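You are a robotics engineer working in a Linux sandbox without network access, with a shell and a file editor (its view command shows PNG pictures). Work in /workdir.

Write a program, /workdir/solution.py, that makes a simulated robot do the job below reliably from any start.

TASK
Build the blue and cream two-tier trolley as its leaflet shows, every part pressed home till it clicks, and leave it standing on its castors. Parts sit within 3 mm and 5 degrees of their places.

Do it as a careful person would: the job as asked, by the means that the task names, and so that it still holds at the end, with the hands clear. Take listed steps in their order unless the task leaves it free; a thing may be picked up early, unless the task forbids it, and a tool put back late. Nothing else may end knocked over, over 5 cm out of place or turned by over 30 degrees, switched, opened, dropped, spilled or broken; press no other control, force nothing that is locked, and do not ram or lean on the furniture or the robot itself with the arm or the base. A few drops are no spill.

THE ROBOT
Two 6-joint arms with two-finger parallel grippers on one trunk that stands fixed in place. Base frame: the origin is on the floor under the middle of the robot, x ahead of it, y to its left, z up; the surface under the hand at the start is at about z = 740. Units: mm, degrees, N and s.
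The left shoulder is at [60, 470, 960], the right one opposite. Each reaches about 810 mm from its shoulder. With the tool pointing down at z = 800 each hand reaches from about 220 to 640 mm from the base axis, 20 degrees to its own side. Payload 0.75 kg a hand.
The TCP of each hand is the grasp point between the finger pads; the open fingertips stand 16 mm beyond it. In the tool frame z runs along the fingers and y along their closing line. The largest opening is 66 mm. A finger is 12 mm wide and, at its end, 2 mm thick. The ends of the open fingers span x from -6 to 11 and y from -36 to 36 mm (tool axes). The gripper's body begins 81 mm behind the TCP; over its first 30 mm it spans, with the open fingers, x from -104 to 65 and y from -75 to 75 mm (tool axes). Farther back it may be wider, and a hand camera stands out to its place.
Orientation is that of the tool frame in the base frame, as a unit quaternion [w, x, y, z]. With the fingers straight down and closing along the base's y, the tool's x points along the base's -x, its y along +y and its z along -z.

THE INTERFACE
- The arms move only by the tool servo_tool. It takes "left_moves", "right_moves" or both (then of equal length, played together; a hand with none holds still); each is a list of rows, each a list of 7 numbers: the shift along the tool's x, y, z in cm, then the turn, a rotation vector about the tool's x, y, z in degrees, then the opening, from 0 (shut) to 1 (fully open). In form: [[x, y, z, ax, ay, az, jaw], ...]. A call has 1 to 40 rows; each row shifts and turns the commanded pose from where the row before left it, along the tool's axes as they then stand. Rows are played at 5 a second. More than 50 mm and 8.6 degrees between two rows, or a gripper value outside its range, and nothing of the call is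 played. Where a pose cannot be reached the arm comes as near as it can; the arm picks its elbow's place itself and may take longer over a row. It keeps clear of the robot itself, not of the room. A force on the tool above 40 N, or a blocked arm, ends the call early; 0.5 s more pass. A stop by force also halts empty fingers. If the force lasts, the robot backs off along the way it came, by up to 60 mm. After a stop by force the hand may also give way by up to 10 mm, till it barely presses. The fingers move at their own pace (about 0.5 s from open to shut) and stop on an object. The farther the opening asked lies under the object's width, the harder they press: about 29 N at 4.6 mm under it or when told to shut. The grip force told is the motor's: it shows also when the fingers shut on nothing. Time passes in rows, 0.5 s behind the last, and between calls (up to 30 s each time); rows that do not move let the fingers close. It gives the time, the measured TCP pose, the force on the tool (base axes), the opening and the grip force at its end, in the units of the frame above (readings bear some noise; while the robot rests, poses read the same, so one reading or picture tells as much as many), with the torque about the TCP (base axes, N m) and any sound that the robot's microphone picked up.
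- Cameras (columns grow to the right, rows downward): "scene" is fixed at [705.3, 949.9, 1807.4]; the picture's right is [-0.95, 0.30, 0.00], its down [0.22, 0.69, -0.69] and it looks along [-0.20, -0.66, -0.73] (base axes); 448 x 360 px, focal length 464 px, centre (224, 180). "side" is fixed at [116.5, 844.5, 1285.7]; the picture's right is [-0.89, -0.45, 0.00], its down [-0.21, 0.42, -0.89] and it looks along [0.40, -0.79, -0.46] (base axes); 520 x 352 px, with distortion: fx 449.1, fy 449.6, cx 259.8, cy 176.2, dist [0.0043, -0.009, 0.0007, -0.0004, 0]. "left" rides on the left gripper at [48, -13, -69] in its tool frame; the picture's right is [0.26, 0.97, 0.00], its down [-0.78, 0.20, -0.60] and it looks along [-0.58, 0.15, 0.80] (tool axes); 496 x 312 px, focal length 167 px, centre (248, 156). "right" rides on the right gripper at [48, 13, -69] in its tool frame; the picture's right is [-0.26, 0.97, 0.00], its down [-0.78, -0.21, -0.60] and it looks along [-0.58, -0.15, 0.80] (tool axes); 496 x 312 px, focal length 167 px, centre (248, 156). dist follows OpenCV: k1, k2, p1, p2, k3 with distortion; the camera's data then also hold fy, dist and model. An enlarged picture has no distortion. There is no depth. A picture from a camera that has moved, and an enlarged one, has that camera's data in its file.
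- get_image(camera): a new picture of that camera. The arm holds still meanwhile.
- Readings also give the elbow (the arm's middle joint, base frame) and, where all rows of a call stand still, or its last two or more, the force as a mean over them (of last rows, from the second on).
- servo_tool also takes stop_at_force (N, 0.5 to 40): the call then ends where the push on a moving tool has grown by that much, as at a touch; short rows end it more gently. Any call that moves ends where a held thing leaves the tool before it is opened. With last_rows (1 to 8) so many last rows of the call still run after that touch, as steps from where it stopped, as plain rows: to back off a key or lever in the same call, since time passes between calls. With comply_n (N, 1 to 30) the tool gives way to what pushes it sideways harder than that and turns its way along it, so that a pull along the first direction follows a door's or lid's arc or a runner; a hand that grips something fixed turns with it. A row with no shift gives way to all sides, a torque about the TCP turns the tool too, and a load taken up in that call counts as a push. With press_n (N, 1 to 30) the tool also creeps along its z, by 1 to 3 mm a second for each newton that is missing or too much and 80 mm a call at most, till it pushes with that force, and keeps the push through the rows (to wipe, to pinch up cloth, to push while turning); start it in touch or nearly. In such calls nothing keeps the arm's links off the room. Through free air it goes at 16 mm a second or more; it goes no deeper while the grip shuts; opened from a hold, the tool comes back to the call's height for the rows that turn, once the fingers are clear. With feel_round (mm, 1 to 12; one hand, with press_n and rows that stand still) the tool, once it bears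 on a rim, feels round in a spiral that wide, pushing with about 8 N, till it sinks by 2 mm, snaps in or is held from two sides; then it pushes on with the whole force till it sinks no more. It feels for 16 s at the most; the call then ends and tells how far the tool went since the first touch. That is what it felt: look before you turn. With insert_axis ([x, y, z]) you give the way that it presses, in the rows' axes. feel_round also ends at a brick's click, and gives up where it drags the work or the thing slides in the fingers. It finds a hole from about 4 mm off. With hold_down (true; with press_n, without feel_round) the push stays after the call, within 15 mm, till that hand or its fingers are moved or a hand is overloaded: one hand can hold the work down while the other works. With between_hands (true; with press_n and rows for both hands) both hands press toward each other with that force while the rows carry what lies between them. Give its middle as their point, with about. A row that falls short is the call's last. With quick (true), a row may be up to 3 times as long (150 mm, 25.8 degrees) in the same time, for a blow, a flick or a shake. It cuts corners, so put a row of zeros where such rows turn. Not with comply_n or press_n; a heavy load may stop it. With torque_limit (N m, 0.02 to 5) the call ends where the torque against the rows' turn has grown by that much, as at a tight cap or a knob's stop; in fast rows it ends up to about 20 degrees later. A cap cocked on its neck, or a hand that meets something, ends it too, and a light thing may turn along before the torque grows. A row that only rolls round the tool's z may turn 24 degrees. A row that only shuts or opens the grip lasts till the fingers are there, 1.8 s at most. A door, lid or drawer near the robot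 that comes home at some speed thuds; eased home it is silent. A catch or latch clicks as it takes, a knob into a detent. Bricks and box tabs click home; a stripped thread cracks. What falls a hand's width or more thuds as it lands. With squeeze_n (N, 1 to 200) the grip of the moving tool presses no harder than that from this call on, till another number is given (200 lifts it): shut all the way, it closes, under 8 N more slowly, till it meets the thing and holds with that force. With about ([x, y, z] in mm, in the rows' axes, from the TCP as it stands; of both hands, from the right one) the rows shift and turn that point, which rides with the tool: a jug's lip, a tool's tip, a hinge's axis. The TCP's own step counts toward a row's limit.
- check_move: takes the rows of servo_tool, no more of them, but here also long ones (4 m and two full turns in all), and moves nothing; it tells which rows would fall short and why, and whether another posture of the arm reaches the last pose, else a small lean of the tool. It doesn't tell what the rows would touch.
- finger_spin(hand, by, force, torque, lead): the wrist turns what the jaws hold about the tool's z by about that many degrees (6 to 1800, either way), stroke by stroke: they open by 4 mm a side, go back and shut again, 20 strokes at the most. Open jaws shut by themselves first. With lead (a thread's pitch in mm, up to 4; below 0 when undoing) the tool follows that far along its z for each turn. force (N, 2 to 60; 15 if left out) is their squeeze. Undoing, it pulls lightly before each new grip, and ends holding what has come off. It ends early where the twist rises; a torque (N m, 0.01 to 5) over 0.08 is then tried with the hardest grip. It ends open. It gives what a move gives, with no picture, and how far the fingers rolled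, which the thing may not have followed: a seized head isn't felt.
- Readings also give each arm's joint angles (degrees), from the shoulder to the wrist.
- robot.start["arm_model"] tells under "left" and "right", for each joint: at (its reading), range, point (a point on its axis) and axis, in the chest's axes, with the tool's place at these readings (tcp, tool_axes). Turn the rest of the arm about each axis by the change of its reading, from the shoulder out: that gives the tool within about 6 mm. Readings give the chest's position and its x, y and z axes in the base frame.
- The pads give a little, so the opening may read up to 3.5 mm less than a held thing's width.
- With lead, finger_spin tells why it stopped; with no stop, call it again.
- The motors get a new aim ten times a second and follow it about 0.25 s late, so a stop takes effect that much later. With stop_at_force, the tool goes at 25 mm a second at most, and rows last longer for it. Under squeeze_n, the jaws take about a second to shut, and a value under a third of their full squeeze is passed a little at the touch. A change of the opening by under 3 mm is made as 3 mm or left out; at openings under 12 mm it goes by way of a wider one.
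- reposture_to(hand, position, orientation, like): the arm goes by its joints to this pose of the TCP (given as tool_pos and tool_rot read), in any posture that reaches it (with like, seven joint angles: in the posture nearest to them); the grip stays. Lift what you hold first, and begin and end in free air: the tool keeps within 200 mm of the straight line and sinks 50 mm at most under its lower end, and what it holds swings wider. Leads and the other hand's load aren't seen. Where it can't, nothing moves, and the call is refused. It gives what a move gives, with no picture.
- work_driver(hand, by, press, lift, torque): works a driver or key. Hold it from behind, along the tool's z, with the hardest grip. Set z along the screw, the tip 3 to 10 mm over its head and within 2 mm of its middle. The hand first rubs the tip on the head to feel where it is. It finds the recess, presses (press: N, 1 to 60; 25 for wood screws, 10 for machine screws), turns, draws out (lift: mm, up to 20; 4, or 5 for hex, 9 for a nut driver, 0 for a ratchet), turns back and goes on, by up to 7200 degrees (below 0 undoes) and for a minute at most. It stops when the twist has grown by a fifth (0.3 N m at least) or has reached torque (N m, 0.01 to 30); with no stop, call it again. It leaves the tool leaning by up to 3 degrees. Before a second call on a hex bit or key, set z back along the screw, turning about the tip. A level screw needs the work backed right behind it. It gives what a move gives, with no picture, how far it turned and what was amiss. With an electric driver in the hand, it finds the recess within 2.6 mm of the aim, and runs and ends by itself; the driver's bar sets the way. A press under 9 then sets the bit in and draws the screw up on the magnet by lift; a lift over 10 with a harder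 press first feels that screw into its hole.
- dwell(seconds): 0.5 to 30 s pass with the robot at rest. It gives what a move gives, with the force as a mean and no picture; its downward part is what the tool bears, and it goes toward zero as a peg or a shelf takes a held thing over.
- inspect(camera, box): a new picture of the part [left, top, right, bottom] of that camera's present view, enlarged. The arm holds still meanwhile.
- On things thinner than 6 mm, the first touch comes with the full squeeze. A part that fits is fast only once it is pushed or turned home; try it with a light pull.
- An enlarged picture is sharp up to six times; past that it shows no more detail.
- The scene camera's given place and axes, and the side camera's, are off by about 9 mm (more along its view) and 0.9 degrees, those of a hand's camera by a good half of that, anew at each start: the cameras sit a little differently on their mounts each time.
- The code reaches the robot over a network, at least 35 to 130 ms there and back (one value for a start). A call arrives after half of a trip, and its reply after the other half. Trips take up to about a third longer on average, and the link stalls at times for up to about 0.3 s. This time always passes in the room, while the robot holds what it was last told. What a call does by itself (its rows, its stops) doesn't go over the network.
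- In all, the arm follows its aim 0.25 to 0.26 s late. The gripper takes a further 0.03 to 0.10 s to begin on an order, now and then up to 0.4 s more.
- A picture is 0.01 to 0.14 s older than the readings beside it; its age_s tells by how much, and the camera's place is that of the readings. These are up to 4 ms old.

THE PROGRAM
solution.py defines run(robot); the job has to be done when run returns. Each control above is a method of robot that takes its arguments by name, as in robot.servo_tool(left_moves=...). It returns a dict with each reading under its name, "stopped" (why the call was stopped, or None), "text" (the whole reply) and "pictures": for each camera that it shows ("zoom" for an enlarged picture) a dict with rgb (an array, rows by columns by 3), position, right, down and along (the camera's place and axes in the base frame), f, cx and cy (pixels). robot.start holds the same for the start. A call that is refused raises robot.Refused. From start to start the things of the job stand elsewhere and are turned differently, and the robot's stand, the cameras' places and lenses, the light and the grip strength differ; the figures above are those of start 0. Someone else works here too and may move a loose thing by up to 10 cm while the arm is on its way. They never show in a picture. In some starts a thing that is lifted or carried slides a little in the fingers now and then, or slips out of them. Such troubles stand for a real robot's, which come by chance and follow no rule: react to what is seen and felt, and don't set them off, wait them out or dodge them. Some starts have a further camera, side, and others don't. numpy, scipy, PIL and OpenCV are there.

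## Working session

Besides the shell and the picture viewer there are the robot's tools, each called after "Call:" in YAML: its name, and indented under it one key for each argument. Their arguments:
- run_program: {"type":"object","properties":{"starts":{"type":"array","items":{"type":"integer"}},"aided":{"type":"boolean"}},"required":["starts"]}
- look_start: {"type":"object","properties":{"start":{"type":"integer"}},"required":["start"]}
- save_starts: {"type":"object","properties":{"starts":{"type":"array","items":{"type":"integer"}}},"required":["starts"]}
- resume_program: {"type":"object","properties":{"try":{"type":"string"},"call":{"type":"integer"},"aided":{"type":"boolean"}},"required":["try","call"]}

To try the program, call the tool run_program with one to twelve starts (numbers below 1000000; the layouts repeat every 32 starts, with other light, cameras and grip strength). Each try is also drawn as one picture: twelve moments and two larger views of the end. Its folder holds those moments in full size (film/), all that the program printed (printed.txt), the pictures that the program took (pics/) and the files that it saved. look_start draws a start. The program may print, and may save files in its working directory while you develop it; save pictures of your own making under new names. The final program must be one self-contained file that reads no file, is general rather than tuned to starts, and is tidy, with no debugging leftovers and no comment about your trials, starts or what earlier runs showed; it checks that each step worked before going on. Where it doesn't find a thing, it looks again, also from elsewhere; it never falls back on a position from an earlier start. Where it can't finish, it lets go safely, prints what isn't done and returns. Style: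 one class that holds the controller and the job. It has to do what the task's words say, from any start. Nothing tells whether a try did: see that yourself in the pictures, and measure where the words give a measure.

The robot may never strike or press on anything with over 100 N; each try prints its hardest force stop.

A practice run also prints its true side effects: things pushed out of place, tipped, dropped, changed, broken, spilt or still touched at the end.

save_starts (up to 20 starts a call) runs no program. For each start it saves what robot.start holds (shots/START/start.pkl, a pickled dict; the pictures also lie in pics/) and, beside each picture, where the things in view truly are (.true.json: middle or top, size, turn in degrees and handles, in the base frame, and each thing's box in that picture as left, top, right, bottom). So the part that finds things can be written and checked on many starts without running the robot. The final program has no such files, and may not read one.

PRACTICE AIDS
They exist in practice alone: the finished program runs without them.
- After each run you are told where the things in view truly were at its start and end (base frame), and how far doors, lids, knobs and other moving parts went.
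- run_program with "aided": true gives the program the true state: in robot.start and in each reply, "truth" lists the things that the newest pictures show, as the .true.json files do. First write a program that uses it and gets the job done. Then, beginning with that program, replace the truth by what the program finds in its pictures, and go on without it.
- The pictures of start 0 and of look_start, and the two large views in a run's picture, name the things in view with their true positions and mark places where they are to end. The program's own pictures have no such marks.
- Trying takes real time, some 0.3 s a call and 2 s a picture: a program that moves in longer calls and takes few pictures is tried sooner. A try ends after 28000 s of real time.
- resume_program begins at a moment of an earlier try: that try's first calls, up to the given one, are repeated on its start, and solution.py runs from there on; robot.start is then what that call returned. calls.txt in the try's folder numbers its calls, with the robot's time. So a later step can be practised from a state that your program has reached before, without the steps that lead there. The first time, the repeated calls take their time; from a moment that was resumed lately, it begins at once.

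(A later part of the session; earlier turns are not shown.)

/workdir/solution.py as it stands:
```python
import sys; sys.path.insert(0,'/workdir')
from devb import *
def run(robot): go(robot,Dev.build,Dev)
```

Call:
run_program:
  starts: [150,151,152,153,154,155,156,157]

```text
start 150: the program ran to its end; ended at 1736 s after 1245 calls; force stops 0; side effects: none; picture: runs/069_start150/film.png
truly, at the start (base frame, mm): blue trolley tray middle [500.0, -40.0, 757.0], turned -90.0 degrees; blue castor middle [463.0, 433.0, 749.0], turned 39.0 degrees; blue castor middle [317.0, 79.0, 749.0], turned -69.0 degrees; blue castor middle [294.0, 410.0, 749.0], turned 19.0 degrees; blue castor middle [385.0, -60.0, 752.0], turned -17.0 degrees; cream tube middle [573.0, 338.0, 762.0], turned -83.0 degrees; cream tube middle [579.0, 293.0, 762.0], turned -83.0 degrees; cream tube middle [584.0, 248.0, 762.0], turned -83.0 degrees; cream tube middle [589.0, 204.0, 762.0], turned -83.0 degrees; cream trolley tray middle [521.0, -429.0, 757.0], turned -8.0 degrees; blue end cap middle [391.0, -257.0, 749.0], turned 173.0 degrees; blue end cap middle [419.0, 145.0, 749.0], turned -43.0 degrees; blue end cap middle [447.0, -256.0, 749.0], turned 72.0 degrees; blue end cap middle [344.0, -263.0, 749.0], turned -164.0 degrees; second blue castor wheel middle [307.0, 106.0, 756.0], turned to -1.9 degrees (shut 0.0, open 360.0); second blue castor swivel middle [309.0, 100.0, 755.0], turned to 0.3 degrees (shut 0.0, open 360.0)
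truly, at the end (base frame, mm): blue trolley tray middle [441.0, -43.0, 792.0], turned -86.0 degrees; blue castor middle [373.0, -189.0, 781.0], turned -168.0 degrees; blue castor middle [531.0, -176.0, 781.0], turned -176.0 degrees; blue castor middle [509.0, 103.0, 781.0], turned -115.0 degrees; cream tube middle [351.0, 91.0, 883.0], turned 167.0 degrees; cream tube middle [509.0, 103.0, 883.0], turned 61.0 degrees; cream tube middle [373.0, -189.0, 883.0], turned 111.0 degrees; cream tube middle [531.0, -176.0, 883.0], turned 171.0 degrees; cream trolley tray middle [441.0, -43.0, 974.0], turned 95.0 degrees; blue end cap middle [531.0, -176.0, 993.0], turned -70.0 degrees; blue end cap middle [509.0, 103.0, 993.0], turned 79.0 degrees; blue end cap middle [350.0, 90.0, 993.0], turned -146.0 degrees; blue end cap middle [373.0, -189.0, 993.0], turned -35.0 degrees; castor block middle [345.0, 270.0, 751.0], turned -90.0 degrees; first blue castor swivel middle [379.0, -186.0, 760.0], turned to -11.4 degrees (shut 0.0, open 360.0); first blue castor wheel middle [380.0, -185.0, 753.0], turned to -264.4 degrees (shut 0.0, open 360.0)
truly, parts that move: second blue castor wheel turns from 0 (shut) to 360 (open) degrees: -1.9 at the start, -292.6 to 8.7 on the way, -292.6 at the end; second blue castor swivel turns from 0 (shut) to 360 (open) degrees: 0.3 at the start, -2.4 to 90.2 on the way, 90.2 at the end; fourth blue castor wheel turns from 0 (shut) to 360 (open) degrees: 22.8 at the start, -86.4 to 28 on the way, -86.4 at the end; fourth blue castor swivel turns from 0 (shut) to 360 (open) degrees: 1.1 at the start, 1.1 to 80.9 on the way, 77.1 at the end; third blue castor wheel turns from 0 (shut) to 360 (open) degrees: -1.9 at the start, -84.9 to -1.4 on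 the way, -68.1 at the end; third blue castor swivel turns from 0 (shut) to 360 (open) degrees: 0.3 at the start, -12.9 to 4.6 on the way, 2.4 at the end; first blue castor wheel turns from 0 (shut) to 360 (open) degrees: -3.5 at the start, -264.4 to -3 on the way, -264.4 at the end; first blue castor swivel turns from 0 (shut) to 360 (open) degrees: 0 at the start, -24.1 to 8.9 on the way, -11.4 at the end
The trolley is built.

start 151: the program ran to its end; ended at 1642 s after 1204 calls; force stops 0; side effects: none; picture: runs/069_start151/film.png
truly, at the start (base frame, mm): blue trolley tray middle [500.0, 60.0, 757.0], turned -90.0 degrees; blue castor middle [448.0, 486.0, 749.0], turned 126.0 degrees; blue castor middle [286.0, 145.0, 749.0], turned 87.0 degrees; blue castor middle [363.0, 29.0, 749.0], turned 165.0 degrees; blue castor middle [649.0, 495.0, 749.0], turned 75.0 degrees; cream tube middle [535.0, 407.0, 762.0], turned -102.0 degrees; cream tube middle [525.0, 363.0, 762.0], turned -102.0 degrees; cream tube middle [515.0, 319.0, 762.0], turned -102.0 degrees; cream tube middle [506.0, 275.0, 762.0], turned -102.0 degrees; cream trolley tray middle [455.0, -335.0, 757.0], turned 88.0 degrees; blue end cap middle [365.0, 202.0, 749.0], turned 148.0 degrees; blue end cap middle [390.0, -136.0, 749.0], turned 42.0 degrees; blue end cap middle [533.0, -153.0, 749.0], turned 130.0 degrees; blue end cap middle [369.0, -44.0, 749.0], turned 80.0 degrees; second blue castor wheel middle [285.0, 116.0, 756.0], turned to -1.9 degrees (shut 0.0, open 360.0); second blue castor swivel middle [286.0, 123.0, 755.0], turned to 0.3 degrees (shut 0.0, open 360.0)
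truly, at the end (base frame, mm): blue trolley tray middle [445.0, 27.0, 792.0], turned -94.0 degrees; blue castor middle [515.0, -118.0, 781.0], turned 174.0 degrees; blue castor middle [375.0, 172.0, 781.0], turned -18.0 degrees; blue castor middle [533.0, 162.0, 781.0], turned 175.0 degrees; blue castor middle [356.0, -107.0, 781.0], turned 26.0 degrees; cream tube middle [375.0, 172.0, 883.0], turned 166.0 degrees; cream tube middle [533.0, 162.0, 883.0], turned -147.0 degrees; cream tube middle [356.0, -107.0, 883.0], turned -50.0 degrees; cream tube middle [515.0, -118.0, 883.0], turned -35.0 degrees; cream trolley tray middle [445.0, 27.0, 974.0], turned -94.0 degrees; blue end cap middle [374.0, 172.0, 993.0], turned 74.0 degrees; blue end cap middle [515.0, -117.0, 993.0], turned -59.0 degrees; blue end cap middle [356.0, -107.0, 993.0], turned 119.0 degrees; blue end cap middle [533.0, 162.0, 993.0], turned 75.0 degrees; castor block middle [345.0, 370.0, 751.0], turned -90.0 degrees; second blue castor swivel middle [369.0, 176.0, 760.0], turned to 13.3 degrees (shut 0.0, open 360.0)
truly, parts that move: second blue castor wheel turns from 0 (shut) to 360 (open) degrees: -1.9 at the start, -80.9 to 546.7 on the way, 546.6 at the end; second blue castor swivel turns from 0 (shut) to 360 (open) degrees: 0.3 at the start, -2.2 to 39.1 on the way, 13.3 at the end; third blue castor wheel turns from 0 (shut) to 360 (open) degrees: -4.8 at the start, -117.4 to -3.9 on the way, -117.4 at the end; third blue castor swivel turns from 0 (shut) to 360 (open) degrees: -1 at the start, -8.4 to 16.9 on the way, 16.9 at the end; first blue castor wheel turns from 0 (shut) to 360 (open) degrees: -3.5 at the start, -93.3 to -3.3 on the way, -93.3 at the end; first blue castor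 swivel turns from 0 (shut) to 360 (open) degrees: 0 at the start, -15.6 to 0.1 on the way, -15.6 at the end; fourth blue castor wheel turns from 0 (shut) to 360 (open) degrees: -2.8 at the start, -92.3 to 519.7 on the way, 512.5 at the end; fourth blue castor swivel turns from 0 (shut) to 360 (open) degrees: 0.3 at the start, -0.9 to 130.7 on the way, 130.7 at the end
The trolley is built.

start 152: the program ran to its end; ended at 1944 s after 1406 calls; force stops 0; side effects: none; picture: runs/069_start152/film.png
truly, at the start (base frame, mm): blue trolley tray middle [550.0, 10.0, 757.0], turned -90.0 degrees; blue castor middle [465.0, 477.0, 752.0], turned -174.0 degrees; blue castor middle [337.0, 133.0, 749.0], turned -23.0 degrees; blue castor middle [447.0, 192.0, 752.0], turned -38.0 degrees; blue castor middle [536.0, 461.0, 749.0], turned 76.0 degrees; cream tube middle [570.0, 388.0, 762.0], turned -90.0 degrees; cream tube middle [570.0, 343.0, 762.0], turned -90.0 degrees; cream tube middle [570.0, 298.0, 762.0], turned -90.0 degrees; cream tube middle [570.0, 253.0, 762.0], turned -90.0 degrees; cream trolley tray middle [490.0, -335.0, 757.0], turned 167.0 degrees; blue end cap middle [406.0, -172.0, 749.0], turned -121.0 degrees; blue end cap middle [659.0, -170.0, 749.0], turned -96.0 degrees; blue end cap middle [320.0, 89.0, 749.0], turned -104.0 degrees; blue end cap middle [495.0, -170.0, 749.0], turned -42.0 degrees; second blue castor wheel middle [311.0, 144.0, 756.0], turned to -2.9 degrees (shut 0.0, open 360.0); second blue castor swivel middle [317.0, 141.0, 755.0], turned to 0.0 degrees (shut 0.0, open 360.0)
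truly, at the end (base frame, mm): blue trolley tray middle [509.0, 11.0, 792.0], turned -91.0 degrees; blue castor middle [586.0, -130.0, 781.0], turned 110.0 degrees; blue castor middle [592.0, 149.0, 781.0], turned 179.0 degrees; blue castor middle [433.0, 153.0, 781.0], turned -94.0 degrees; blue castor middle [427.0, -127.0, 781.0], turned 178.0 degrees; cream tube middle [592.0, 149.0, 883.0], turned -163.0 degrees; cream tube middle [427.0, -127.0, 883.0], turned 136.0 degrees; cream tube middle [586.0, -130.0, 883.0], turned -126.0 degrees; cream tube middle [433.0, 153.0, 883.0], turned -20.0 degrees; cream trolley tray middle [509.0, 11.0, 974.0], turned 89.0 degrees; blue end cap middle [592.0, 150.0, 993.0], turned 89.0 degrees; blue end cap middle [586.0, -130.0, 993.0], turned -56.0 degrees; blue end cap middle [433.0, 153.0, 993.0], turned 59.0 degrees; castor block middle [395.0, 320.0, 751.0], turned -90.0 degrees
truly, parts that move: second blue castor wheel turns from 0 (shut) to 360 (open) degrees: -2.9 at the start, -133.1 to -2.9 on the way, -115.4 at the end; second blue castor swivel turns from 0 (shut) to 360 (open) degrees: 0 at the start, -13.1 to 9.4 on the way, 9.2 at the end; third blue castor swivel turns from 0 (shut) to 360 (open) degrees: 2.1 at the start, -73.3 to 110.4 on the way, 110.4 at the end; third blue castor wheel turns from 0 (shut) to 360 (open) degrees: 33.1 at the start, -84.1 to 37.3 on the way, -77.8 at the end; first blue castor swivel turns from 0 (shut) to 360 (open) degrees: -3.5 at the start, -87.1 to -3.5 on the way, -65.4 at the end; first blue castor wheel turns from 0 (shut) to 360 (open) degrees: -4.2 at the start, -75.9 to -2.2 on the way, -36.6 at the end; fourth blue castor swivel turns from 0 (shut) to 360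 (open) degrees: 0.2 at the start, -24.5 to 0.2 on the way, -24.5 at the end; fourth blue castor wheel turns from 0 (shut) to 360 (open) degrees: -8.3 at the start, -194.4 to -7.4 on the way, -190.8 at the end
The trolley is built.

start 153: the program ran to its end; ended at 1796 s after 1234 calls; force stops 0; side effects: none; picture: runs/069_start153/film.png
truly, at the start (base frame, mm): blue trolley tray middle [500.0, 10.0, 757.0], turned -90.0 degrees; blue castor middle [543.0, 463.0, 749.0], turned -77.0 degrees; blue castor middle [471.0, 460.0, 749.0], turned 168.0 degrees; blue castor middle [416.0, 198.0, 749.0], turned 47.0 degrees; blue castor middle [279.0, 22.0, 752.0], turned 137.0 degrees; cream tube middle [533.0, 389.0, 762.0], turned -88.0 degrees; cream tube middle [534.0, 344.0, 762.0], turned -88.0 degrees; cream tube middle [535.0, 299.0, 762.0], turned -88.0 degrees; cream tube middle [537.0, 254.0, 762.0], turned -88.0 degrees; cream trolley tray middle [527.0, -345.0, 757.0], turned -167.0 degrees; blue end cap middle [377.0, -59.0, 749.0], turned 152.0 degrees; blue end cap middle [282.0, 326.0, 749.0], turned 174.0 degrees; blue end cap middle [277.0, 245.0, 749.0], turned 143.0 degrees; blue end cap middle [301.0, 171.0, 749.0], turned -24.0 degrees; cap strip middle [320.0, -30.0, 747.0], turned -90.0 degrees; fourth blue castor wheel middle [267.0, -4.0, 752.0], turned to 1.8 degrees (shut 0.0, open 360.0)
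truly, at the end (base frame, mm): blue trolley tray middle [438.0, -7.0, 792.0], turned -91.0 degrees; blue castor middle [356.0, -146.0, 781.0], turned 46.0 degrees; blue castor middle [515.0, -149.0, 781.0], turned 179.0 degrees; blue castor middle [361.0, 134.0, 781.0], turned -106.0 degrees; blue castor middle [520.0, 131.0, 781.0], turned 105.0 degrees; cream tube middle [361.0, 134.0, 883.0], turned 152.0 degrees; cream tube middle [520.0, 131.0, 883.0], turned -149.0 degrees; cream tube middle [356.0, -146.0, 883.0], turned -160.0 degrees; cream tube middle [515.0, -149.0, 883.0], turned -125.0 degrees; cream trolley tray middle [438.0, -7.0, 974.0], turned 89.0 degrees; blue end cap middle [357.0, -146.0, 993.0], turned -18.0 degrees; blue end cap middle [520.0, 131.0, 993.0], turned 79.0 degrees; blue end cap middle [361.0, 134.0, 993.0], turned 42.0 degrees; blue end cap middle [516.0, -149.0, 993.0], turned -81.0 degrees; castor block middle [345.0, 320.0, 751.0], turned -90.0 degrees; tube rest middle [534.0, 324.0, 751.0], turned -88.0 degrees
truly, parts that move: fourth blue castor wheel turns from 0 (shut) to 360 (open) degrees: 1.8 at the start, -105.7 to 6.5 on the way, -105 at the end; third blue castor wheel turns from 0 (shut) to 360 (open) degrees: -1.9 at the start, -266.6 to 5.6 on the way, -266.6 at the end; third blue castor swivel turns from 0 (shut) to 360 (open) degrees: 0.3 at the start, -2.9 to 92.1 on the way, 92.1 at the end; fourth blue castor swivel turns from 0 (shut) to 360 (open) degrees: -0.5 at the start, -77.2 to 0.7 on the way, -61.9 at the end; second blue castor swivel turns from 0 (shut) to 360 (open) degrees: 0.3 at the start, -26.2 to 1.3 on the way, -26.2 at the end; second blue castor wheel turns from 0 (shut) to 360 (open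) degrees: -1.9 at the start, -90.5 to -1.8 on the way, -89.8 at the end; first blue castor wheel turns from 0 (shut) to 360 (open) degrees: -3.5 at the start, -232.3 to -2.8 on the way, -232.1 at the end; first blue castor swivel turns from 0 (shut) to 360 (open) degrees: 0 at the start, -163.8 to 0 on the way, -163.8 at the end
The trolley is built.

start 154: the program ran to its end; ended at 1823 s after 1257 calls; force stops 0; side effects: none; picture: runs/069_start154/film.png
truly, at the start (base frame, mm): blue trolley tray middle [550.0, 10.0, 757.0], turned -90.0 degrees; blue castor middle [320.0, 320.0, 752.0], turned -136.0 degrees; blue castor middle [439.0, 453.0, 749.0], turned 149.0 degrees; blue castor middle [365.0, 166.0, 749.0], turned 60.0 degrees; blue castor middle [465.0, 261.0, 749.0], turned 59.0 degrees; cream tube middle [657.0, 420.0, 762.0], turned -94.0 degrees; cream tube middle [654.0, 375.0, 762.0], turned -94.0 degrees; cream tube middle [651.0, 330.0, 762.0], turned -94.0 degrees; cream tube middle [648.0, 285.0, 762.0], turned -94.0 degrees; cream trolley tray middle [506.0, -368.0, 757.0], turned -121.0 degrees; blue end cap middle [614.0, 184.0, 749.0], turned 177.0 degrees; blue end cap middle [500.0, 201.0, 749.0], turned -167.0 degrees; blue end cap middle [426.0, -70.0, 749.0], turned -15.0 degrees; blue end cap middle [313.0, -82.0, 749.0], turned 8.0 degrees; second blue castor swivel middle [458.0, 442.0, 755.0], turned to 0.3 degrees (shut 0.0, open 360.0); cap strip middle [370.0, -30.0, 747.0], turned -90.0 degrees
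truly, at the end (base frame, mm): blue trolley tray middle [527.0, 43.0, 792.0], turned -91.0 degrees; blue castor middle [445.0, -95.0, 781.0], turned 122.0 degrees; blue castor middle [604.0, -99.0, 781.0], turned 179.0 degrees; blue castor middle [610.0, 181.0, 781.0], turned -179.0 degrees; cream tube middle [451.0, 185.0, 883.0], turned -35.0 degrees; cream tube middle [610.0, 181.0, 883.0], turned 13.0 degrees; cream tube middle [445.0, -95.0, 883.0], turned -126.0 degrees; cream tube middle [604.0, -99.0, 883.0], turned -177.0 degrees; cream trolley tray middle [527.0, 43.0, 974.0], turned -91.0 degrees; blue end cap middle [610.0, 181.0, 993.0], turned 136.0 degrees; blue end cap middle [451.0, 185.0, 993.0], turned 30.0 degrees; blue end cap middle [604.0, -99.0, 993.0], turned -59.0 degrees; blue end cap middle [445.0, -95.0, 993.0], turned -158.0 degrees; castor block middle [395.0, 320.0, 751.0], turned -90.0 degrees; fourth blue castor swivel middle [456.0, 181.0, 760.0], turned to 127.9 degrees (shut 0.0, open 360.0); fourth blue castor wheel middle [458.0, 179.0, 753.0], turned to -205.4 degrees (shut 0.0, open 360.0)
truly, parts that move: second blue castor swivel turns from 0 (shut) to 360 (open) degrees: 0.3 at the start, -20.9 to 2.9 on the way, -20.9 at the end; third blue castor wheel turns from 0 (shut) to 360 (open) degrees: -1.9 at the start, -81 to 23.9 on the way, 23.6 at the end; third blue castor swivel turns from 0 (shut) to 360 (open) degrees: 0.3 at the start, -21 to 104.6 on the way, 104.6 at the end; first blue castor swivel turns from 0 (shut) to 360 (open) degrees: 0.1 at the start, -81.5 to 0.9 on the way, -72 at the end; first blue castor wheel turns from 0 (shut) to 360 (open) degrees: 17.8 at the start, -141.2 to 26.6 on the way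, -129.2 at the end; fourth blue castor wheel turns from 0 (shut) to 360 (open) degrees: -12.1 at the start, -205.4 to -11.6 on the way, -205.4 at the end; fourth blue castor swivel turns from 0 (shut) to 360 (open) degrees: -0 at the start, -0.6 to 127.9 on the way, 127.9 at the end; second blue castor wheel turns from 0 (shut) to 360 (open) degrees: -1.9 at the start, -94.9 to -1.4 on the way, -94.1 at the end
The trolley is built.

start 155: the program ran to its end; ended at 2047 s after 1467 calls; force stops 0; side effects: none; picture: runs/069_start155/film.png
truly, at the start (base frame, mm): blue trolley tray middle [600.0, -40.0, 757.0], turned -90.0 degrees; blue castor middle [720.0, 434.0, 749.0], turned 6.0 degrees; blue castor middle [361.0, 260.0, 752.0], turned -165.0 degrees; blue castor middle [456.0, 94.0, 749.0], turned 45.0 degrees; blue castor middle [562.0, 152.0, 749.0], turned -102.0 degrees; cream tube middle [648.0, 345.0, 762.0], turned -114.0 degrees; cream tube middle [630.0, 304.0, 762.0], turned -114.0 degrees; cream tube middle [611.0, 263.0, 762.0], turned -114.0 degrees; cream tube middle [592.0, 222.0, 762.0], turned -114.0 degrees; cream trolley tray middle [572.0, -433.0, 757.0], turned 18.0 degrees; blue end cap middle [385.0, 47.0, 749.0], turned 174.0 degrees; blue end cap middle [541.0, -223.0, 749.0], turned 151.0 degrees; blue end cap middle [479.0, -63.0, 749.0], turned 135.0 degrees; blue end cap middle [585.0, -243.0, 749.0], turned -64.0 degrees; third blue castor wheel middle [436.0, 74.0, 756.0], turned to -1.9 degrees (shut 0.0, open 360.0); third blue castor swivel middle [441.0, 79.0, 755.0], turned to 0.3 degrees (shut 0.0, open 360.0)
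truly, at the end (base frame, mm): blue trolley tray middle [548.0, -21.0, 792.0], turned -89.0 degrees; blue castor middle [470.0, -162.0, 781.0], turned 173.0 degrees; blue castor middle [627.0, 120.0, 781.0], turned -164.0 degrees; cream tube middle [468.0, 118.0, 883.0], turned 0.0 degrees; cream tube middle [627.0, 120.0, 883.0], turned 25.0 degrees; cream tube middle [470.0, -162.0, 883.0], turned 172.0 degrees; cream tube middle [629.0, -160.0, 883.0], turned 129.0 degrees; cream trolley tray middle [548.0, -21.0, 974.0], turned 91.0 degrees; blue end cap middle [626.0, 120.0, 993.0], turned 112.0 degrees; blue end cap middle [470.0, -162.0, 993.0], turned -23.0 degrees; blue end cap middle [467.0, 118.0, 993.0], turned 163.0 degrees; blue end cap middle [629.0, -160.0, 993.0], turned -124.0 degrees; castor block middle [445.0, 270.0, 751.0], turned -90.0 degrees
truly, parts that move: third blue castor wheel turns from 0 (shut) to 360 (open) degrees: -1.9 at the start, -80 to 24.5 on the way, -50.9 at the end; third blue castor swivel turns from 0 (shut) to 360 (open) degrees: 0.3 at the start, -6.4 to 22.8 on the way, 11.1 at the end; second blue castor wheel turns from 0 (shut) to 360 (open) degrees: 0.2 at the start, -119.2 to 0.2 on the way, -119.2 at the end; fourth blue castor swivel turns from 0 (shut) to 360 (open) degrees: 0.3 at the start, -21.2 to 10.4 on the way, -4.8 at the end; fourth blue castor wheel turns from 0 (shut) to 360 (open) degrees: -2.8 at the start, -96.6 to 257.7 on the way, 257.7 at the end; second blue castor swivel turns from 0 (shut) to 360 (open) degrees: -0.3 at the start, -1 to 85.2 on the way, 39.6 at the end; first blue castor wheel turns from 0 (shut) to 360 (open) degrees: -3.5 at the start, -243.6 to 87.4 on the way, -241.8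 at the end; first blue castor swivel turns from 0 (shut) to 360 (open) degrees: 0 at the start, -37.1 to 0 on the way, -30.6 at the end
Trouble: a cap's socket can't be reached.
The trolley is built.

start 156: the program ran to its end; ended at 2083 s after 1522 calls; force stops 0; side effects: none; picture: runs/069_start156/film.png
truly, at the start (base frame, mm): blue trolley tray middle [450.0, -90.0, 757.0], turned -90.0 degrees; blue castor middle [303.0, 59.0, 749.0], turned -145.0 degrees; blue castor middle [292.0, 374.0, 749.0], turned -64.0 degrees; blue castor middle [331.0, 43.0, 752.0], turned 126.0 degrees; blue castor middle [369.0, 114.0, 749.0], turned -22.0 degrees; cream tube middle [512.0, 315.0, 762.0], turned -94.0 degrees; cream tube middle [509.0, 270.0, 762.0], turned -94.0 degrees; cream tube middle [505.0, 225.0, 762.0], turned -94.0 degrees; cream tube middle [502.0, 181.0, 762.0], turned -94.0 degrees; cream trolley tray middle [427.0, -487.0, 757.0], turned 134.0 degrees; blue end cap middle [356.0, 154.0, 749.0], turned -23.0 degrees; blue end cap middle [337.0, -286.0, 749.0], turned 18.0 degrees; blue end cap middle [565.0, -60.0, 749.0], turned -5.0 degrees; blue end cap middle [522.0, -289.0, 749.0], turned 169.0 degrees; first blue castor wheel middle [327.0, 74.0, 756.0], turned to -11.0 degrees (shut 0.0, open 360.0); fourth blue castor wheel middle [343.0, 124.0, 756.0], turned to -2.8 degrees (shut 0.0, open 360.0)
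truly, at the end (base frame, mm): blue trolley tray middle [346.0, -110.0, 792.0], turned -91.0 degrees; blue castor middle [270.0, 31.0, 781.0], turned 179.0 degrees; blue castor middle [263.0, -249.0, 781.0], turned 46.0 degrees; cream tube middle [270.0, 31.0, 883.0], turned 169.0 degrees; cream tube middle [429.0, 28.0, 883.0], turned -171.0 degrees; cream tube middle [263.0, -249.0, 883.0], turned 67.0 degrees; cream tube middle [422.0, -252.0, 883.0], turned 173.0 degrees; cream trolley tray middle [346.0, -110.0, 974.0], turned -91.0 degrees; blue end cap middle [429.0, 28.0, 993.0], turned 74.0 degrees; blue end cap middle [263.0, -248.0, 993.0], turned 105.0 degrees; blue end cap middle [270.0, 32.0, 993.0], turned 62.0 degrees; blue end cap middle [422.0, -252.0, 993.0], turned -49.0 degrees; fourth blue castor swivel middle [270.0, -250.0, 760.0], turned to -124.0 degrees (shut 0.0, open 360.0); fourth blue castor wheel middle [272.0, -250.0, 753.0], turned to -492.3 degrees (shut 0.0, open 360.0); second blue castor swivel middle [429.0, -251.0, 760.0], turned to -39.5 degrees (shut 0.0, open 360.0); second blue castor wheel middle [430.0, -250.0, 753.0], turned to -153.8 degrees (shut 0.0, open 360.0)
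truly, parts that move: first blue castor wheel turns from 0 (shut) to 360 (open) degrees: -11 at the start, -309 to 3.2 on the way, -306.6 at the end; fourth blue castor wheel turns from 0 (shut) to 360 (open) degrees: -2.8 at the start, -492.3 to -2.8 on the way, -492.3 at the end; first blue castor swivel turns from 0 (shut) to 360 (open) degrees: -2.3 at the start, -8.4 to 21.8 on the way, 21.8 at the end; third blue castor swivel turns from 0 (shut) to 360 (open) degrees: 0.2 at the start, -79 to 0.5 on the way, -68.6 at the end; second blue castor wheel turns from 0 (shut) to 360 (open) degrees: -2.9 at the start, -153.8 to -1.8 on the way, -153.8 at the end; second blue castor swivel turns from 0 (shut) to 360 (open) degrees: 0 at the start, -46.9 to 0 on the way, -39.5 at the end; third blue castor wheel turns from 0 (shut) to 360 (open) degrees: 3 at the start, -151.9 to 6.9 on the way, -146.8 at the end; fourth blue castor swivel turns from 0 (shut) to 360 (open) degrees: 0.3 at the start, -153.1 to 1.4 on the way, -124 at the end
Trouble: the load slipped out of the right hand.
The trolley is built.

start 157: the program ran to its end; ended at 3429 s after 2631 calls; force stops 0; side effects: none; picture: runs/069_start157/film.png
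truly, at the start (base frame, mm): blue trolley tray middle [500.0, -40.0, 757.0], turned -90.0 degrees; blue castor middle [435.0, 264.0, 747.0], turned -67.0 degrees; blue castor middle [411.0, 157.0, 752.0], turned 134.0 degrees; blue castor middle [397.0, 421.0, 749.0], turned 162.0 degrees; blue castor middle [370.0, -110.0, 749.0], turned 84.0 degrees; cream tube middle [520.0, 336.0, 762.0], turned -91.0 degrees; cream tube middle [520.0, 291.0, 762.0], turned -91.0 degrees; cream tube middle [522.0, 244.0, 762.0], turned -91.0 degrees; cream tube middle [518.0, 201.0, 762.0], turned -91.0 degrees; cream trolley tray middle [448.0, -388.0, 757.0], turned 122.0 degrees; blue end cap middle [618.0, -12.0, 749.0], turned 76.0 degrees; blue end cap middle [372.0, 58.0, 749.0], turned -63.0 degrees; blue end cap middle [531.0, 143.0, 749.0], turned 68.0 degrees; blue end cap middle [349.0, 108.0, 749.0], turned 74.0 degrees; fourth blue castor wheel middle [368.0, -138.0, 756.0], turned to -2.8 degrees (shut 0.0, open 360.0); fourth blue castor swivel middle [368.0, -132.0, 755.0], turned to 0.3 degrees (shut 0.0, open 360.0)
truly, at the end (base frame, mm): blue trolley tray middle [444.0, -28.0, 792.0], turned -88.0 degrees; blue castor middle [359.0, 108.0, 781.0], turned -148.0 degrees; blue castor middle [370.0, -172.0, 781.0], turned 76.0 degrees; blue castor middle [529.0, -165.0, 781.0], turned -178.0 degrees; blue castor middle [517.0, 115.0, 781.0], turned -169.0 degrees; cream tube middle [359.0, 108.0, 883.0], turned 170.0 degrees; cream tube middle [517.0, 115.0, 883.0], turned -145.0 degrees; cream tube middle [370.0, -172.0, 883.0], turned -162.0 degrees; cream tube middle [529.0, -165.0, 883.0], turned -139.0 degrees; cream trolley tray middle [444.0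, -28.0, 974.0], turned -88.0 degrees; blue end cap middle [369.0, -171.0, 993.0], turned -42.0 degrees; blue end cap middle [359.0, 108.0, 993.0], turned 78.0 degrees; blue end cap middle [528.0, -165.0, 993.0], turned -107.0 degrees; blue end cap middle [518.0, 114.0, 993.0], turned -166.0 degrees; castor block middle [345.0, 270.0, 751.0], turned -90.0 degrees; second blue castor swivel middle [369.0, -165.0, 760.0], turned to 159.6 degrees (shut 0.0, open 360.0)
truly, parts that move: fourth blue castor wheel turns from 0 (shut) to 360 (open) degrees: -2.8 at the start, -96.9 to -2 on the way, -94.8 at the end; fourth blue castor swivel turns from 0 (shut) to 360 (open) degrees: 0.3 at the start, -8.8 to 27 on the way, 23.1 at the end; second blue castor wheel turns from 0 (shut) to 360 (open) degrees: 16.4 at the start, 15.8 to 489.2 on the way, 462.7 at the end; second blue castor swivel turns from 0 (shut) to 360 (open) degrees: -2.2 at the start, -77.3 to 159.6 on the way, 159.6 at the end; first blue castor wheel turns from 0 (shut) to 360 (open) degrees: 27.2 at the start, -4.1 to 511.3 on the way, 511.3 at the end; third blue castor swivel turns from 0 (shut) to 360 (open) degrees: 0 at the start, -24.5 to 2.8 on the way, -17.7 at the end; third blue castor wheel turns from 0 (shut) to 360 (open) degrees: -2.9 at the start, -77.3 to -2.2 on the way, -77.3 at the end; first blue castor swivel turns from 0 (shut) to 360 (open) degrees: -0.3 at the start, -180.4 to -0.3 on the way, -82.8 at the end
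Trouble: the fingers met something.
Trouble: the castor isn't where it was in the fingers.
Trouble: the load slipped out of the right hand.
Trouble: no further cap is to be found.
Trouble: no further cap is to be found.
Trouble: no further cap is to be found.
The trolley is built.
```

```bash
cd /workdir; grep -E "MARK|TROUBLE|STOPPED|thud|took|lay |examine cap|thing|site" runs/069_start157/notes.txt | cut -c1-110 | awk '{print}' | grep -vE "thing (blue|cream)" | head -130
```

```text
[108 t120 v33] thing None [ 370.66 -130.71  750.  ] 936 45.25
[108 t120 v33] thing None [618.68 -11.9  750.  ] 236 55.38
[108 t120 v33] thing None [374.7   59.19 750.  ] 276 87.97
[108 t120 v33] thing None [351.85 108.44 750.  ] 272 102.81
[108 t120 v33] thing None [404.7  142.64 750.  ] 984 69.88
[108 t120 v33] thing None [534.84 144.   750.  ] 316 121.23
[108 t120 v33] thing None [422.8  257.16 750.  ] 1056 42.73
[108 t120 v33] thing None [421.   414.69 750.  ] 884 26.78
[108 t120 v33] site [460.  -25.  775.1] 156.15
[108 t120 v33] MARK finding the parts 0
[129 t155 v37] took stem [10.7]
[130 t158 v37] REFUSED reposture_to it found no way there; nothing moved [ 46.08  30.07   0.    76.54  23.75  
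[165 t215 v40] MARK castor 1 1
[188 t245 v44] took stem [10.6]
[219 t297 v47] MARK castor 2 2
[255 t336 v57] site [460.  -25.  775.1] 156.05
[264 t350 v60] examine cap True 1.71 [619.71 -14.71 750.04] [-0.3  -0.95  0.09] [ 0.94 -0.31 -0.17]
[274 t363 v63] examine cap True 1.77 [374.16  60.45 749.64] [-0.43  0.9  -0.08] [-0.9  -0.44 -0.04]
[283 t373 v66] examine cap True 1.73 [351.42 105.95 748.56] [-0.29 -0.96  0.06] [ 0.94 -0.27  0.21]
[295 t391 v67] took cap [16.5]
[296 t393 v67] lay [ 561.  -270.   746.2] 120.0 -19.05 [  13.13   57.83   57.06   24.89   75.25 -114.73]
[323 t428 v73] examine cap True 1.69 [533.82 141.58 749.28] [-0.37 -0.93  0.03] [ 0.92 -0.37  0.12]
[334 t444 v74] took cap [16.5]
[335 t447 v74] lay [421.  390.  746.2] -100.0 -20.65 [ -3.76  28.21 115.83 -24.07  40.15 -69.72]
[360 t482 v78] took stem [10.7]
[361 t485 v78] lay [481.  410.  746.2] -140.0 -4.44 [  3.82  51.32  71.84 -21.21  83.59 -32.38]
[396 t540 v83] took fitted castor [22.6, 22.4]
[403 t552 v84] site [460.  -25.  775.1] 156.05
[412 t562 v87] examine cap True 1.81 [619.89 -14.72 749.97] [-0.31 -0.95  0.06] [ 0.95 -0.31  0.05]
[421 t576 v88] TROUBLE the fingers met something
[460 t622 v98] thing None [297.89  76.46 750.  ] 280 46.62
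[512 t682 v114] site [460.  -25.  775.1] 155.84
[521 t696 v117] examine cap True 1.83 [620.03 -14.57 749.82] [-0.3  -0.95  0.05] [ 0.95 -0.3  -0.  ]
[529 t708 v118] took cap [16.6]
[530 t711 v118] lay [ 611.  -340.   746.2] 140.0 -4.37 [ 26.69  50.26  81.07 -58.62  47.85 109.49]
[549 t739 v121] examine cap True 1.76 [296.37  76.61 749.09] [-0.94  0.34 -0.03] [-0.25 -0.73 -0.63]
[555 t748 v122] took cap [16.3]
[556 t751 v122] lay [581.  400.  746.2] 140.0 21.06 [-6.94 50.39 68.7  -2.13 63.43 29.94]
[564 t764 v122] MARK making room 2
[584 t789 v126] took wheel [22.4]
[585 t792 v126] lay [291.   90.  746.2] 100.0 39.79 [-59.18  41.36  87.53   1.87  64.71  15.49]
[609 t829 v130] took stem [10.6]
[690 t953 v139] REFUSED reposture_to it found no way there; nothing moved [ 40.42  35.93   0.    76.53 -14.91 
[702 t971 v142] TROUBLE the castor isn't where it was in the fingers
[704 t974 v142] lay [391.  410.  746.2] -80.0 74.68 [ -25.34   31.5   112.26   26.8    61.64 -148.46]
[786 t1075 v164] examine cap True 1.82 [426.94 388.66 749.07] [-0.04 -1.   -0.06] [ 1.   -0.04 -0.03]
[797 t1091 v165] took stem [10.7]
[829 t1144 v167] lay [ 521.  -230.   746.2] -60.0 38.58 [  11.89   59.2    60.14   42.87   81.94 -122.21]
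[847 t1168 v170] examine cap False 1.09 [ 533.19 -253.07  750.24] [-0.35  0.91  0.24] [-0.93 -0.37  0.06]
[876 t1204 v177] took stem [11.0]
[877 t1207 v177] lay [ 561.  -260.   746.2] -20.0 -35.05 [ 27.09  44.73  79.18 -10.45  50.04  54.67]
[902 t1240 v181] took stem [10.6]
[941 t1304 v184] MARK castor 3 3
[962 t1329 v188] took stem [10.7]
[1003 t1394 v191] MARK castor 4 4
[1039 t1435 v201] site [460.  -25.  775.1] 155.77
[1048 t1446 v204] examine cap True 1.87 [427.38 388.28 748.82] [-0.04 -1.    0.  ] [ 0.97 -0.04 -0.22]
[1057 t1459 v205] took cap [16.6]
[1058 t1461 v205] lay [301.   80.  746.2] -80.0 39.85 [ -57.17   37.94   93.55   -3.24   49.35 -159.72]
[1074 t1482 v208] examine cap True 1.72 [301.6   80.94 749.25] [ 0.48 -0.88  0.02] [0.87 0.48 0.14]
[1085 t1498 v209] took cap [16.5]
[1086 t1501 v209] lay [ 551.  -250.   746.2] -80.0 -27.32 [ 15.99  50.71  70.86  24.83  59.72 -96.09]
[1128 t1561 v214] took fitted castor [22.6, 22.7]
[1142 t1587 v214] took wall [1.6]
[1155 t1607 v214] took wall [1.6]
[1162 t1624 v215] MARK turning over 4
[1183 t1651 v220] took tube [10.9]
[1184 t1653 v220] REFUSED reposture_to it found no way there; nothing moved [ 19.04  22.02   0.    88.4  -27.2
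[1184 t1653 v220] REFUSED reposture_to it found no way there; nothing moved [ 24.47  25.24   0.    89.61 -28.0
[1239 t1734 v228] MARK tube 1 5
[1264 t1765 v233] took tube [10.9]
[1266 t1769 v233] REFUSED reposture_to it found no way there; nothing moved [ 40.39  23.18   0.   105.03   2.3
[1266 t1769 v233] REFUSED reposture_to it found no way there; nothing moved [ 41.4   23.8    0.   101.51  -2.1
[1319 t1843 v241] MARK tube 2 6
[1346 t1875 v246] took tube [10.9]
[1347 t1878 v246] REFUSED reposture_to it found no way there; nothing moved [ 31.35  10.15   0.   103.19  -3.5
[1390 t1932 v254] MARK tube 3 7
[1411 t1960 v259] took tube [10.9]
[1412 t1963 v259] REFUSED reposture_to it found no way there; nothing moved [ 23.41   5.47   0.   124.19 -31.0
[1453 t2015 v267] MARK tube 4 8
[1470 t2040 v270] took wall [1.6]
[1471 t2040 v270] STOPPED servo_tool stopped in row 8 (right hand): the held thing left the tool; the commande
[1471 t2040 v270] TEXT ['stopped in row 8 (right hand): the held thing left the tool; the commanded pose is no
[1471 t2042 v270] TROUBLE the load slipped out of the right hand
[1543 t2128 v286] took wall [1.6]
[1567 t2168 v289] MARK the cream tray 8
[1594 t2206 v290] MARK pressing it home 9
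[1608 t2221 v294] examine cap True 1.84 [ 553.83 -250.27  749.67] [ 0.15 -0.99  0.03] [0.98 0.15 0.13]
[1619 t2236 v295] took cap [16.5]
[1644 t2272 v298] MARK cap 1 10
[1657 t2287 v302] examine cap True 1.74 [581.41 397.61 749.43] [-0.74  0.67  0.01] [-0.65 -0.72  0.26]
[1668 t2303 v303] took cap [16.5]
[1669 t2305 v303] REFUSED reposture_to it found no way there; nothing moved [22.93 21.3   0.   74.56 56.59 54.
[1669 t2305 v303] REFUSED reposture_to it found no way there; nothing moved [12.69 24.92  0.   85.84  6.07 23.
[1670 t2307 v303] REFUSED reposture_to it found no way there; nothing moved [12.69 24.92  0.   85.84  6.07 23.
[1670 t2307 v303] REFUSED reposture_to it found no way there; nothing moved [  6.46  27.15   0.    92.79 -23.9
[1696 t2343 v306] MARK cap 2 11
[1710 t2359 v310] examine cap True 1.88 [ 610.63 -338.79  749.22] [-0.71  0.7   0.05] [-0.67 -0.69  0.26]
[1717 t2369 v311] took cap [16.3]
[1743 t2406 v314] MARK cap 3 12
[1897 t2572 v356] TROUBLE no further cap is to be found
[2111 t2805 v418] TROUBLE no further cap is to be found
[2327 t3058 v480] TROUBLE no further cap is to be found
[2499 t3249 v528] thing None [ 637.69 -227.08  750.  ] 104 32.1
[2518 t3270 v534] examine cap True 1.87 [ 641.4  -229.35  749.59] [-0.16  0.99 -0.04] [-0.98 -0.17 -0.12]
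[2530 t3288 v535] took lump [23.4]
[2531 t3291 v535] lay [311.   80.  746.2] 140.0 132.3 [64.62 50.   73.12  4.68 33.43 -7.6 ]
[2555 t3335 v538] examine cap True 1.71 [306.59  82.28 749.86] [-0.9   0.43  0.11] [-0.4  -0.9   0.17]
[2567 t3353 v539] took cap [16.3]
[2568 t3356 v539] lay [421.  390.  746.2] -120.0 -20.3 [-15.91  26.16 118.07   7.24  35.82  93.02]
[2584 t3376 v542] examine cap True 1.71 [423.38 390.15 749.16] [-0.36 -0.93 -0.08] [ 0.88 -0.3  -0.37]
[2591 t3387 v543] took cap [16.6]
[2612 t3419 v546] MARK cap 4 13
[2616 t3425 v547] MARK the last check 13
```

```bash
cd /workdir; grep -E "TROUBLE|STOPPED|thud|site|roll|tray (blue|cream)|MARK" runs/069_start156/notes.txt | awk '/turning over/{f=1} f||/site|TROUBLE/' | cut -c1-90 | awk 'NR%2==1 || !/tray/' | head -60; grep -B6 "TROUBLE" runs/069_start155/notes.txt | cut -c1-120
```

```text
[110 t118 v33] site [410.  -80.  775.1] 110.28
[377 t489 v80] site [410.  -80.  775.1] 110.28
[726 t989 v135] site [410.  -80.  775.1] 110.28
[791 t1096 v141] MARK turning over 4
[794 t1098 v142] tray blue 130 [411.22 -82.51 777.79] [0. 0. 1.] 89.98
[852 t1178 v151] tray blue 130 [411.48 -82.57 777.95] [-0. -0.  1.] 89.92
[874 t1208 v154] MARK tube 1 5
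[879 t1214 v155] tray blue 133 [409.29 -83.36 777.65] [ 0. -0.  1.] 89.31
[934 t1294 v163] tray blue 132 [409.29 -83.5  777.83] [-0. -0.  1.] 89.21
[957 t1327 v165] MARK tube 2 6
[960 t1329 v166] tray blue 118 [404.21 -83.91 777.77] [-0.  0.  1.] 89.15
[1003 t1382 v175] tray blue 130 [403.38 -84.24 777.47] [ 0. -0.  1.] 89.05
[1026 t1413 v178] MARK tube 3 7
[1030 t1419 v179] tray blue 130 [404.38 -82.16 777.43] [ 0. -0.  1.] 90.3
[1073 t1474 v188] tray blue 130 [404.21 -82.3  777.68] [ 0. -0.  1.] 90.38
[1092 t1500 v191] MARK tube 4 8
[1096 t1507 v192] tray blue 131 [404.54 -85.94 777.65] [ 0. -0.  1.] 89.32
[1112 t1526 v194] STOPPED servo_tool stopped in row 12 (right hand): the held thing left t
[1112 t1530 v194] TROUBLE the load slipped out of the right hand
[1120 t1540 v195] tray blue 132 [404.65 -86.08 777.8 ] [ 0. -0.  1.] 89.33
[1166 t1590 v208] tray blue 133 [404.64 -86.18 777.59] [ 0. -0.  1.] 89.39
[1185 t1616 v211] tray blue 131 [404.78 -86.06 777.83] [-0. -0.  1.] 89.28
[1202 t1643 v213] tray cream 130 [403.74 -87.6  964.3 ] [ 0.01 -0.    1.  ] 89.03
[1208 t1652 v214] tray cream 128 [403.35 -87.21 961.24] [-0. -0.  1.] 89.03
[1228 t1682 v214] MARK pressing it home 9
[1232 t1686 v215] tray cream 129 [401.6  -86.84 960.13] [-0. -0.  1.] 88.96
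[1269 t1736 v222] MARK cap 1 10
[1296 t1770 v228] tray cream 129 [398.97 -89.11 959.95] [-0. -0.  1.] 88.22
[1315 t1798 v230] MARK cap 2 11
[1319 t1803 v231] tray cream 131 [391.69 -86.8  959.82] [-0. -0.  1.] 89.67
[1358 t1856 v238] MARK cap 3 12
[1486 t2046 v258] tray cream 96 [ 352.97 -119.89  959.72] [-0.01 -0.    1.  ] 91.11
[1505 t2074 v260] MARK cap 4 13
[1509 t2079 v261] tray cream 113 [ 347.09 -115.67  960.11] [-0. -0.  1.] 88.24
[1509 t2079 v261] MARK the last check 13
[1300 t1841 v220] MARK cap 3 12
[1303 t1843 v221] tray cream 110 [560.51 -32.63 960.15] [-0.  0.  1.] 88.61
[1313 t1854 v224] examine cap True 1.81 [539.07 374.45 749.14] [ 0.2   0.98 -0.  ] [-0.97  0.2  -0.13]
[1317 t1858 v225] last look cap 0.73 0.98 13.37 [  4.61  51.78  76.66 -39.64  74.02 125.06]
[1327 t1872 v225] took cap [16.5]
[1327 t1872 v225] lift [0, 0, 0]
[1328 t1875 v225] TROUBLE a cap's socket can't be reached
```

```bash
cd /workdir && ls && wc -l src/*.py && cat mk.sh && cat final.py
```

```text
__pycache__
core.py
core3.py
dev.py
devb.py
final.py
main.py
main_053.py
main_057.py
mk.sh
mont.py
pics
py
rep.sh
runs
shots
show.py
sil.py
sims.sh
solution.py
src
src_052
src_053
src_055
src_057
src_058
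src_061
src_062
src_065
src_066
src_067
src_068
start0
tmp
truth.py
vis0.py
   239 src/10_math.py
   131 src/20_pattern.py
   460 src/30_parts.py
   372 src/50_control.py
   500 src/60_survey.py
   835 src/70_handle.py
     3 src/90_run.py
  2540 total
#!/bin/bash
cd /workdir && cat src/[0-9]*.py > main.py && python3 -c "import main"
"""main.py -> final program (dev-only lines removed)"""
import ast,sys,re
src=open('/workdir/main.py').read()
tree=ast.parse(src); drop=set()
for n in ast.walk(tree):
    if isinstance(n,ast.Expr) and isinstance(n.value,ast.Call) and isinstance(n.value.func,ast.Attribute) and n.value.func.attr in('note','mark'):
        drop|=set(range(n.lineno,n.end_lineno+1))
    if isinstance(n,ast.FunctionDef) and n.name=='note':
        drop|=set(range(n.lineno,n.end_lineno+2))
lines=[l for i,l in enumerate(src.split('\n'),1) if i not in drop and not l.rstrip().endswith('# note')]
out='\n'.join(lines).replace(' or self.always_watch','')
out=re.sub(r'\n\n\n+(    )',r'\n\n\1',out)
out=re.sub(r'\n+def run\(robot\)','\n\n\ndef run(robot)',out)
compile(out,'solution','exec')
assert 'note' not in re.sub(r'""".*?"""','',out,flags=re.S), 'note left'
open(sys.argv[1] if len(sys.argv)>1 else '/workdir/solution.py','w').write(out)
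print(len(out.split('\n')),'lines, longest',max(map(len,out.split('\n'))))
```

```bash
cd /workdir && awk '/MARK cap 3/,/MARK cap 4/' runs/069_start156/notes.txt | cut -c1-220 | head -120
```

```text
[1358 t1856 v238] MARK cap 3 12
[1361 t1858 v239] tray cream 102 [385.02 -89.08 960.23] [-0. -0.  1.] 89.97
[1375 t1874 v242] examine cap True 1.79 [242.87  36.27 749.85] [0.92 0.39 0.07] [-0.36  0.89 -0.27]
[1375 t1874 v242] grasps [242.87  36.27 749.85] left []
[1375 t1874 v242] grasps [242.87  36.27 749.85] left []
[1388 t1892 v245] examine cap True 1.8 [242.66  36.03 749.5 ] [0.92 0.38 0.07] [-0.39  0.91  0.12]
[1388 t1892 v245] grasps [242.66  36.03 749.5 ] left []
[1388 t1892 v245] grasps [242.66  36.03 749.5 ] left []
[1388 t1892 v245] grasps [242.66  36.03 749.5 ] left [('right', 'lump', 121)]
[1397 t1911 v246] last look cap 0.76 0.98 271.46 [  68.03   45.34   79.18    9.74   45.92 -116.73]
[1402 t1919 v246] took lump [18.7]
[1402 t1919 v246] lift [26, 8, 6]
[1403 t1922 v246] lay [249.  -10.  746.2] 20.0 296.38 [  65.44   37.79   91.92   10.44   40.81 -117.8 ]
[1424 t1952 v249] examine cap True 1.61 [249.27 -13.15 749.19] [0.96 0.29 0.01] [-0.28  0.93  0.25]
[1424 t1952 v249] grasps [249.27 -13.15 749.19] left []
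[1424 t1952 v249] grasps [249.27 -13.15 749.19] left []
[1436 t1970 v252] examine cap True 1.57 [249.14 -13.07 749.36] [ 0.96  0.29 -0.04] [-0.29  0.96 -0.04]
[1436 t1970 v252] grasps [249.14 -13.07 749.36] left []
[1436 t1970 v252] grasps [249.14 -13.07 749.36] left []
[1436 t1970 v252] grasps [249.14 -13.07 749.36] left [('left', 'cap', 34), ('left', 'lump', 93), ('right', 'cap', 34), ('right', 'lump', 92)]
[1442 t1982 v253] last look cap 0.69 0.79 34.78 [-69.51  52.54  65.42   3.92  69.4   90.73]
[1449 t1992 v253] took cap [16.5]
[1449 t1992 v253] lift [30, 28, 31]
[1450 t1995 v253] lay [389.  320.  746.2] 40.0 -34.9 [-26.44  25.87 119.23   7.78  35.13 107.29]
[1468 t2021 v256] examine cap True 1.71 [392.4  319.5  748.82] [0.75 0.66 0.03] [-0.61  0.72 -0.33]
[1472 t2026 v257] last look cap 0.68 0.79 14.56 [ -7.85  43.34  96.6  -26.9   72.82 -33.82]
[1479 t2036 v257] took cap [16.5]
[1479 t2036 v257] lift [0, 0, 0]
[1480 t2038 v257] insert cap 0 14 14.74 [-42.84  32.64  64.45 -41.89  99.24 103.94]
[1486 t2046 v258] tray cream 96 [ 352.97 -119.89  959.72] [-0.01 -0.    1.  ] 91.11
[1493 t2054 v260] watch cap 2 0.62 [3. 0. 2.] [-0.  -0.3  0. ]
[1500 t2067 v260] hooked [ 0.9   6.4  -8.42] 16.4
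[1502 t2068 v260] TEXT ['heard: snap']
[1502 t2070 v260] push 9 [0, 0] [ 1.33  2.08 -1.82] [[-1.4, -0.8, 13.5]]
[1505 t2074 v260] MARK cap 4 13
```

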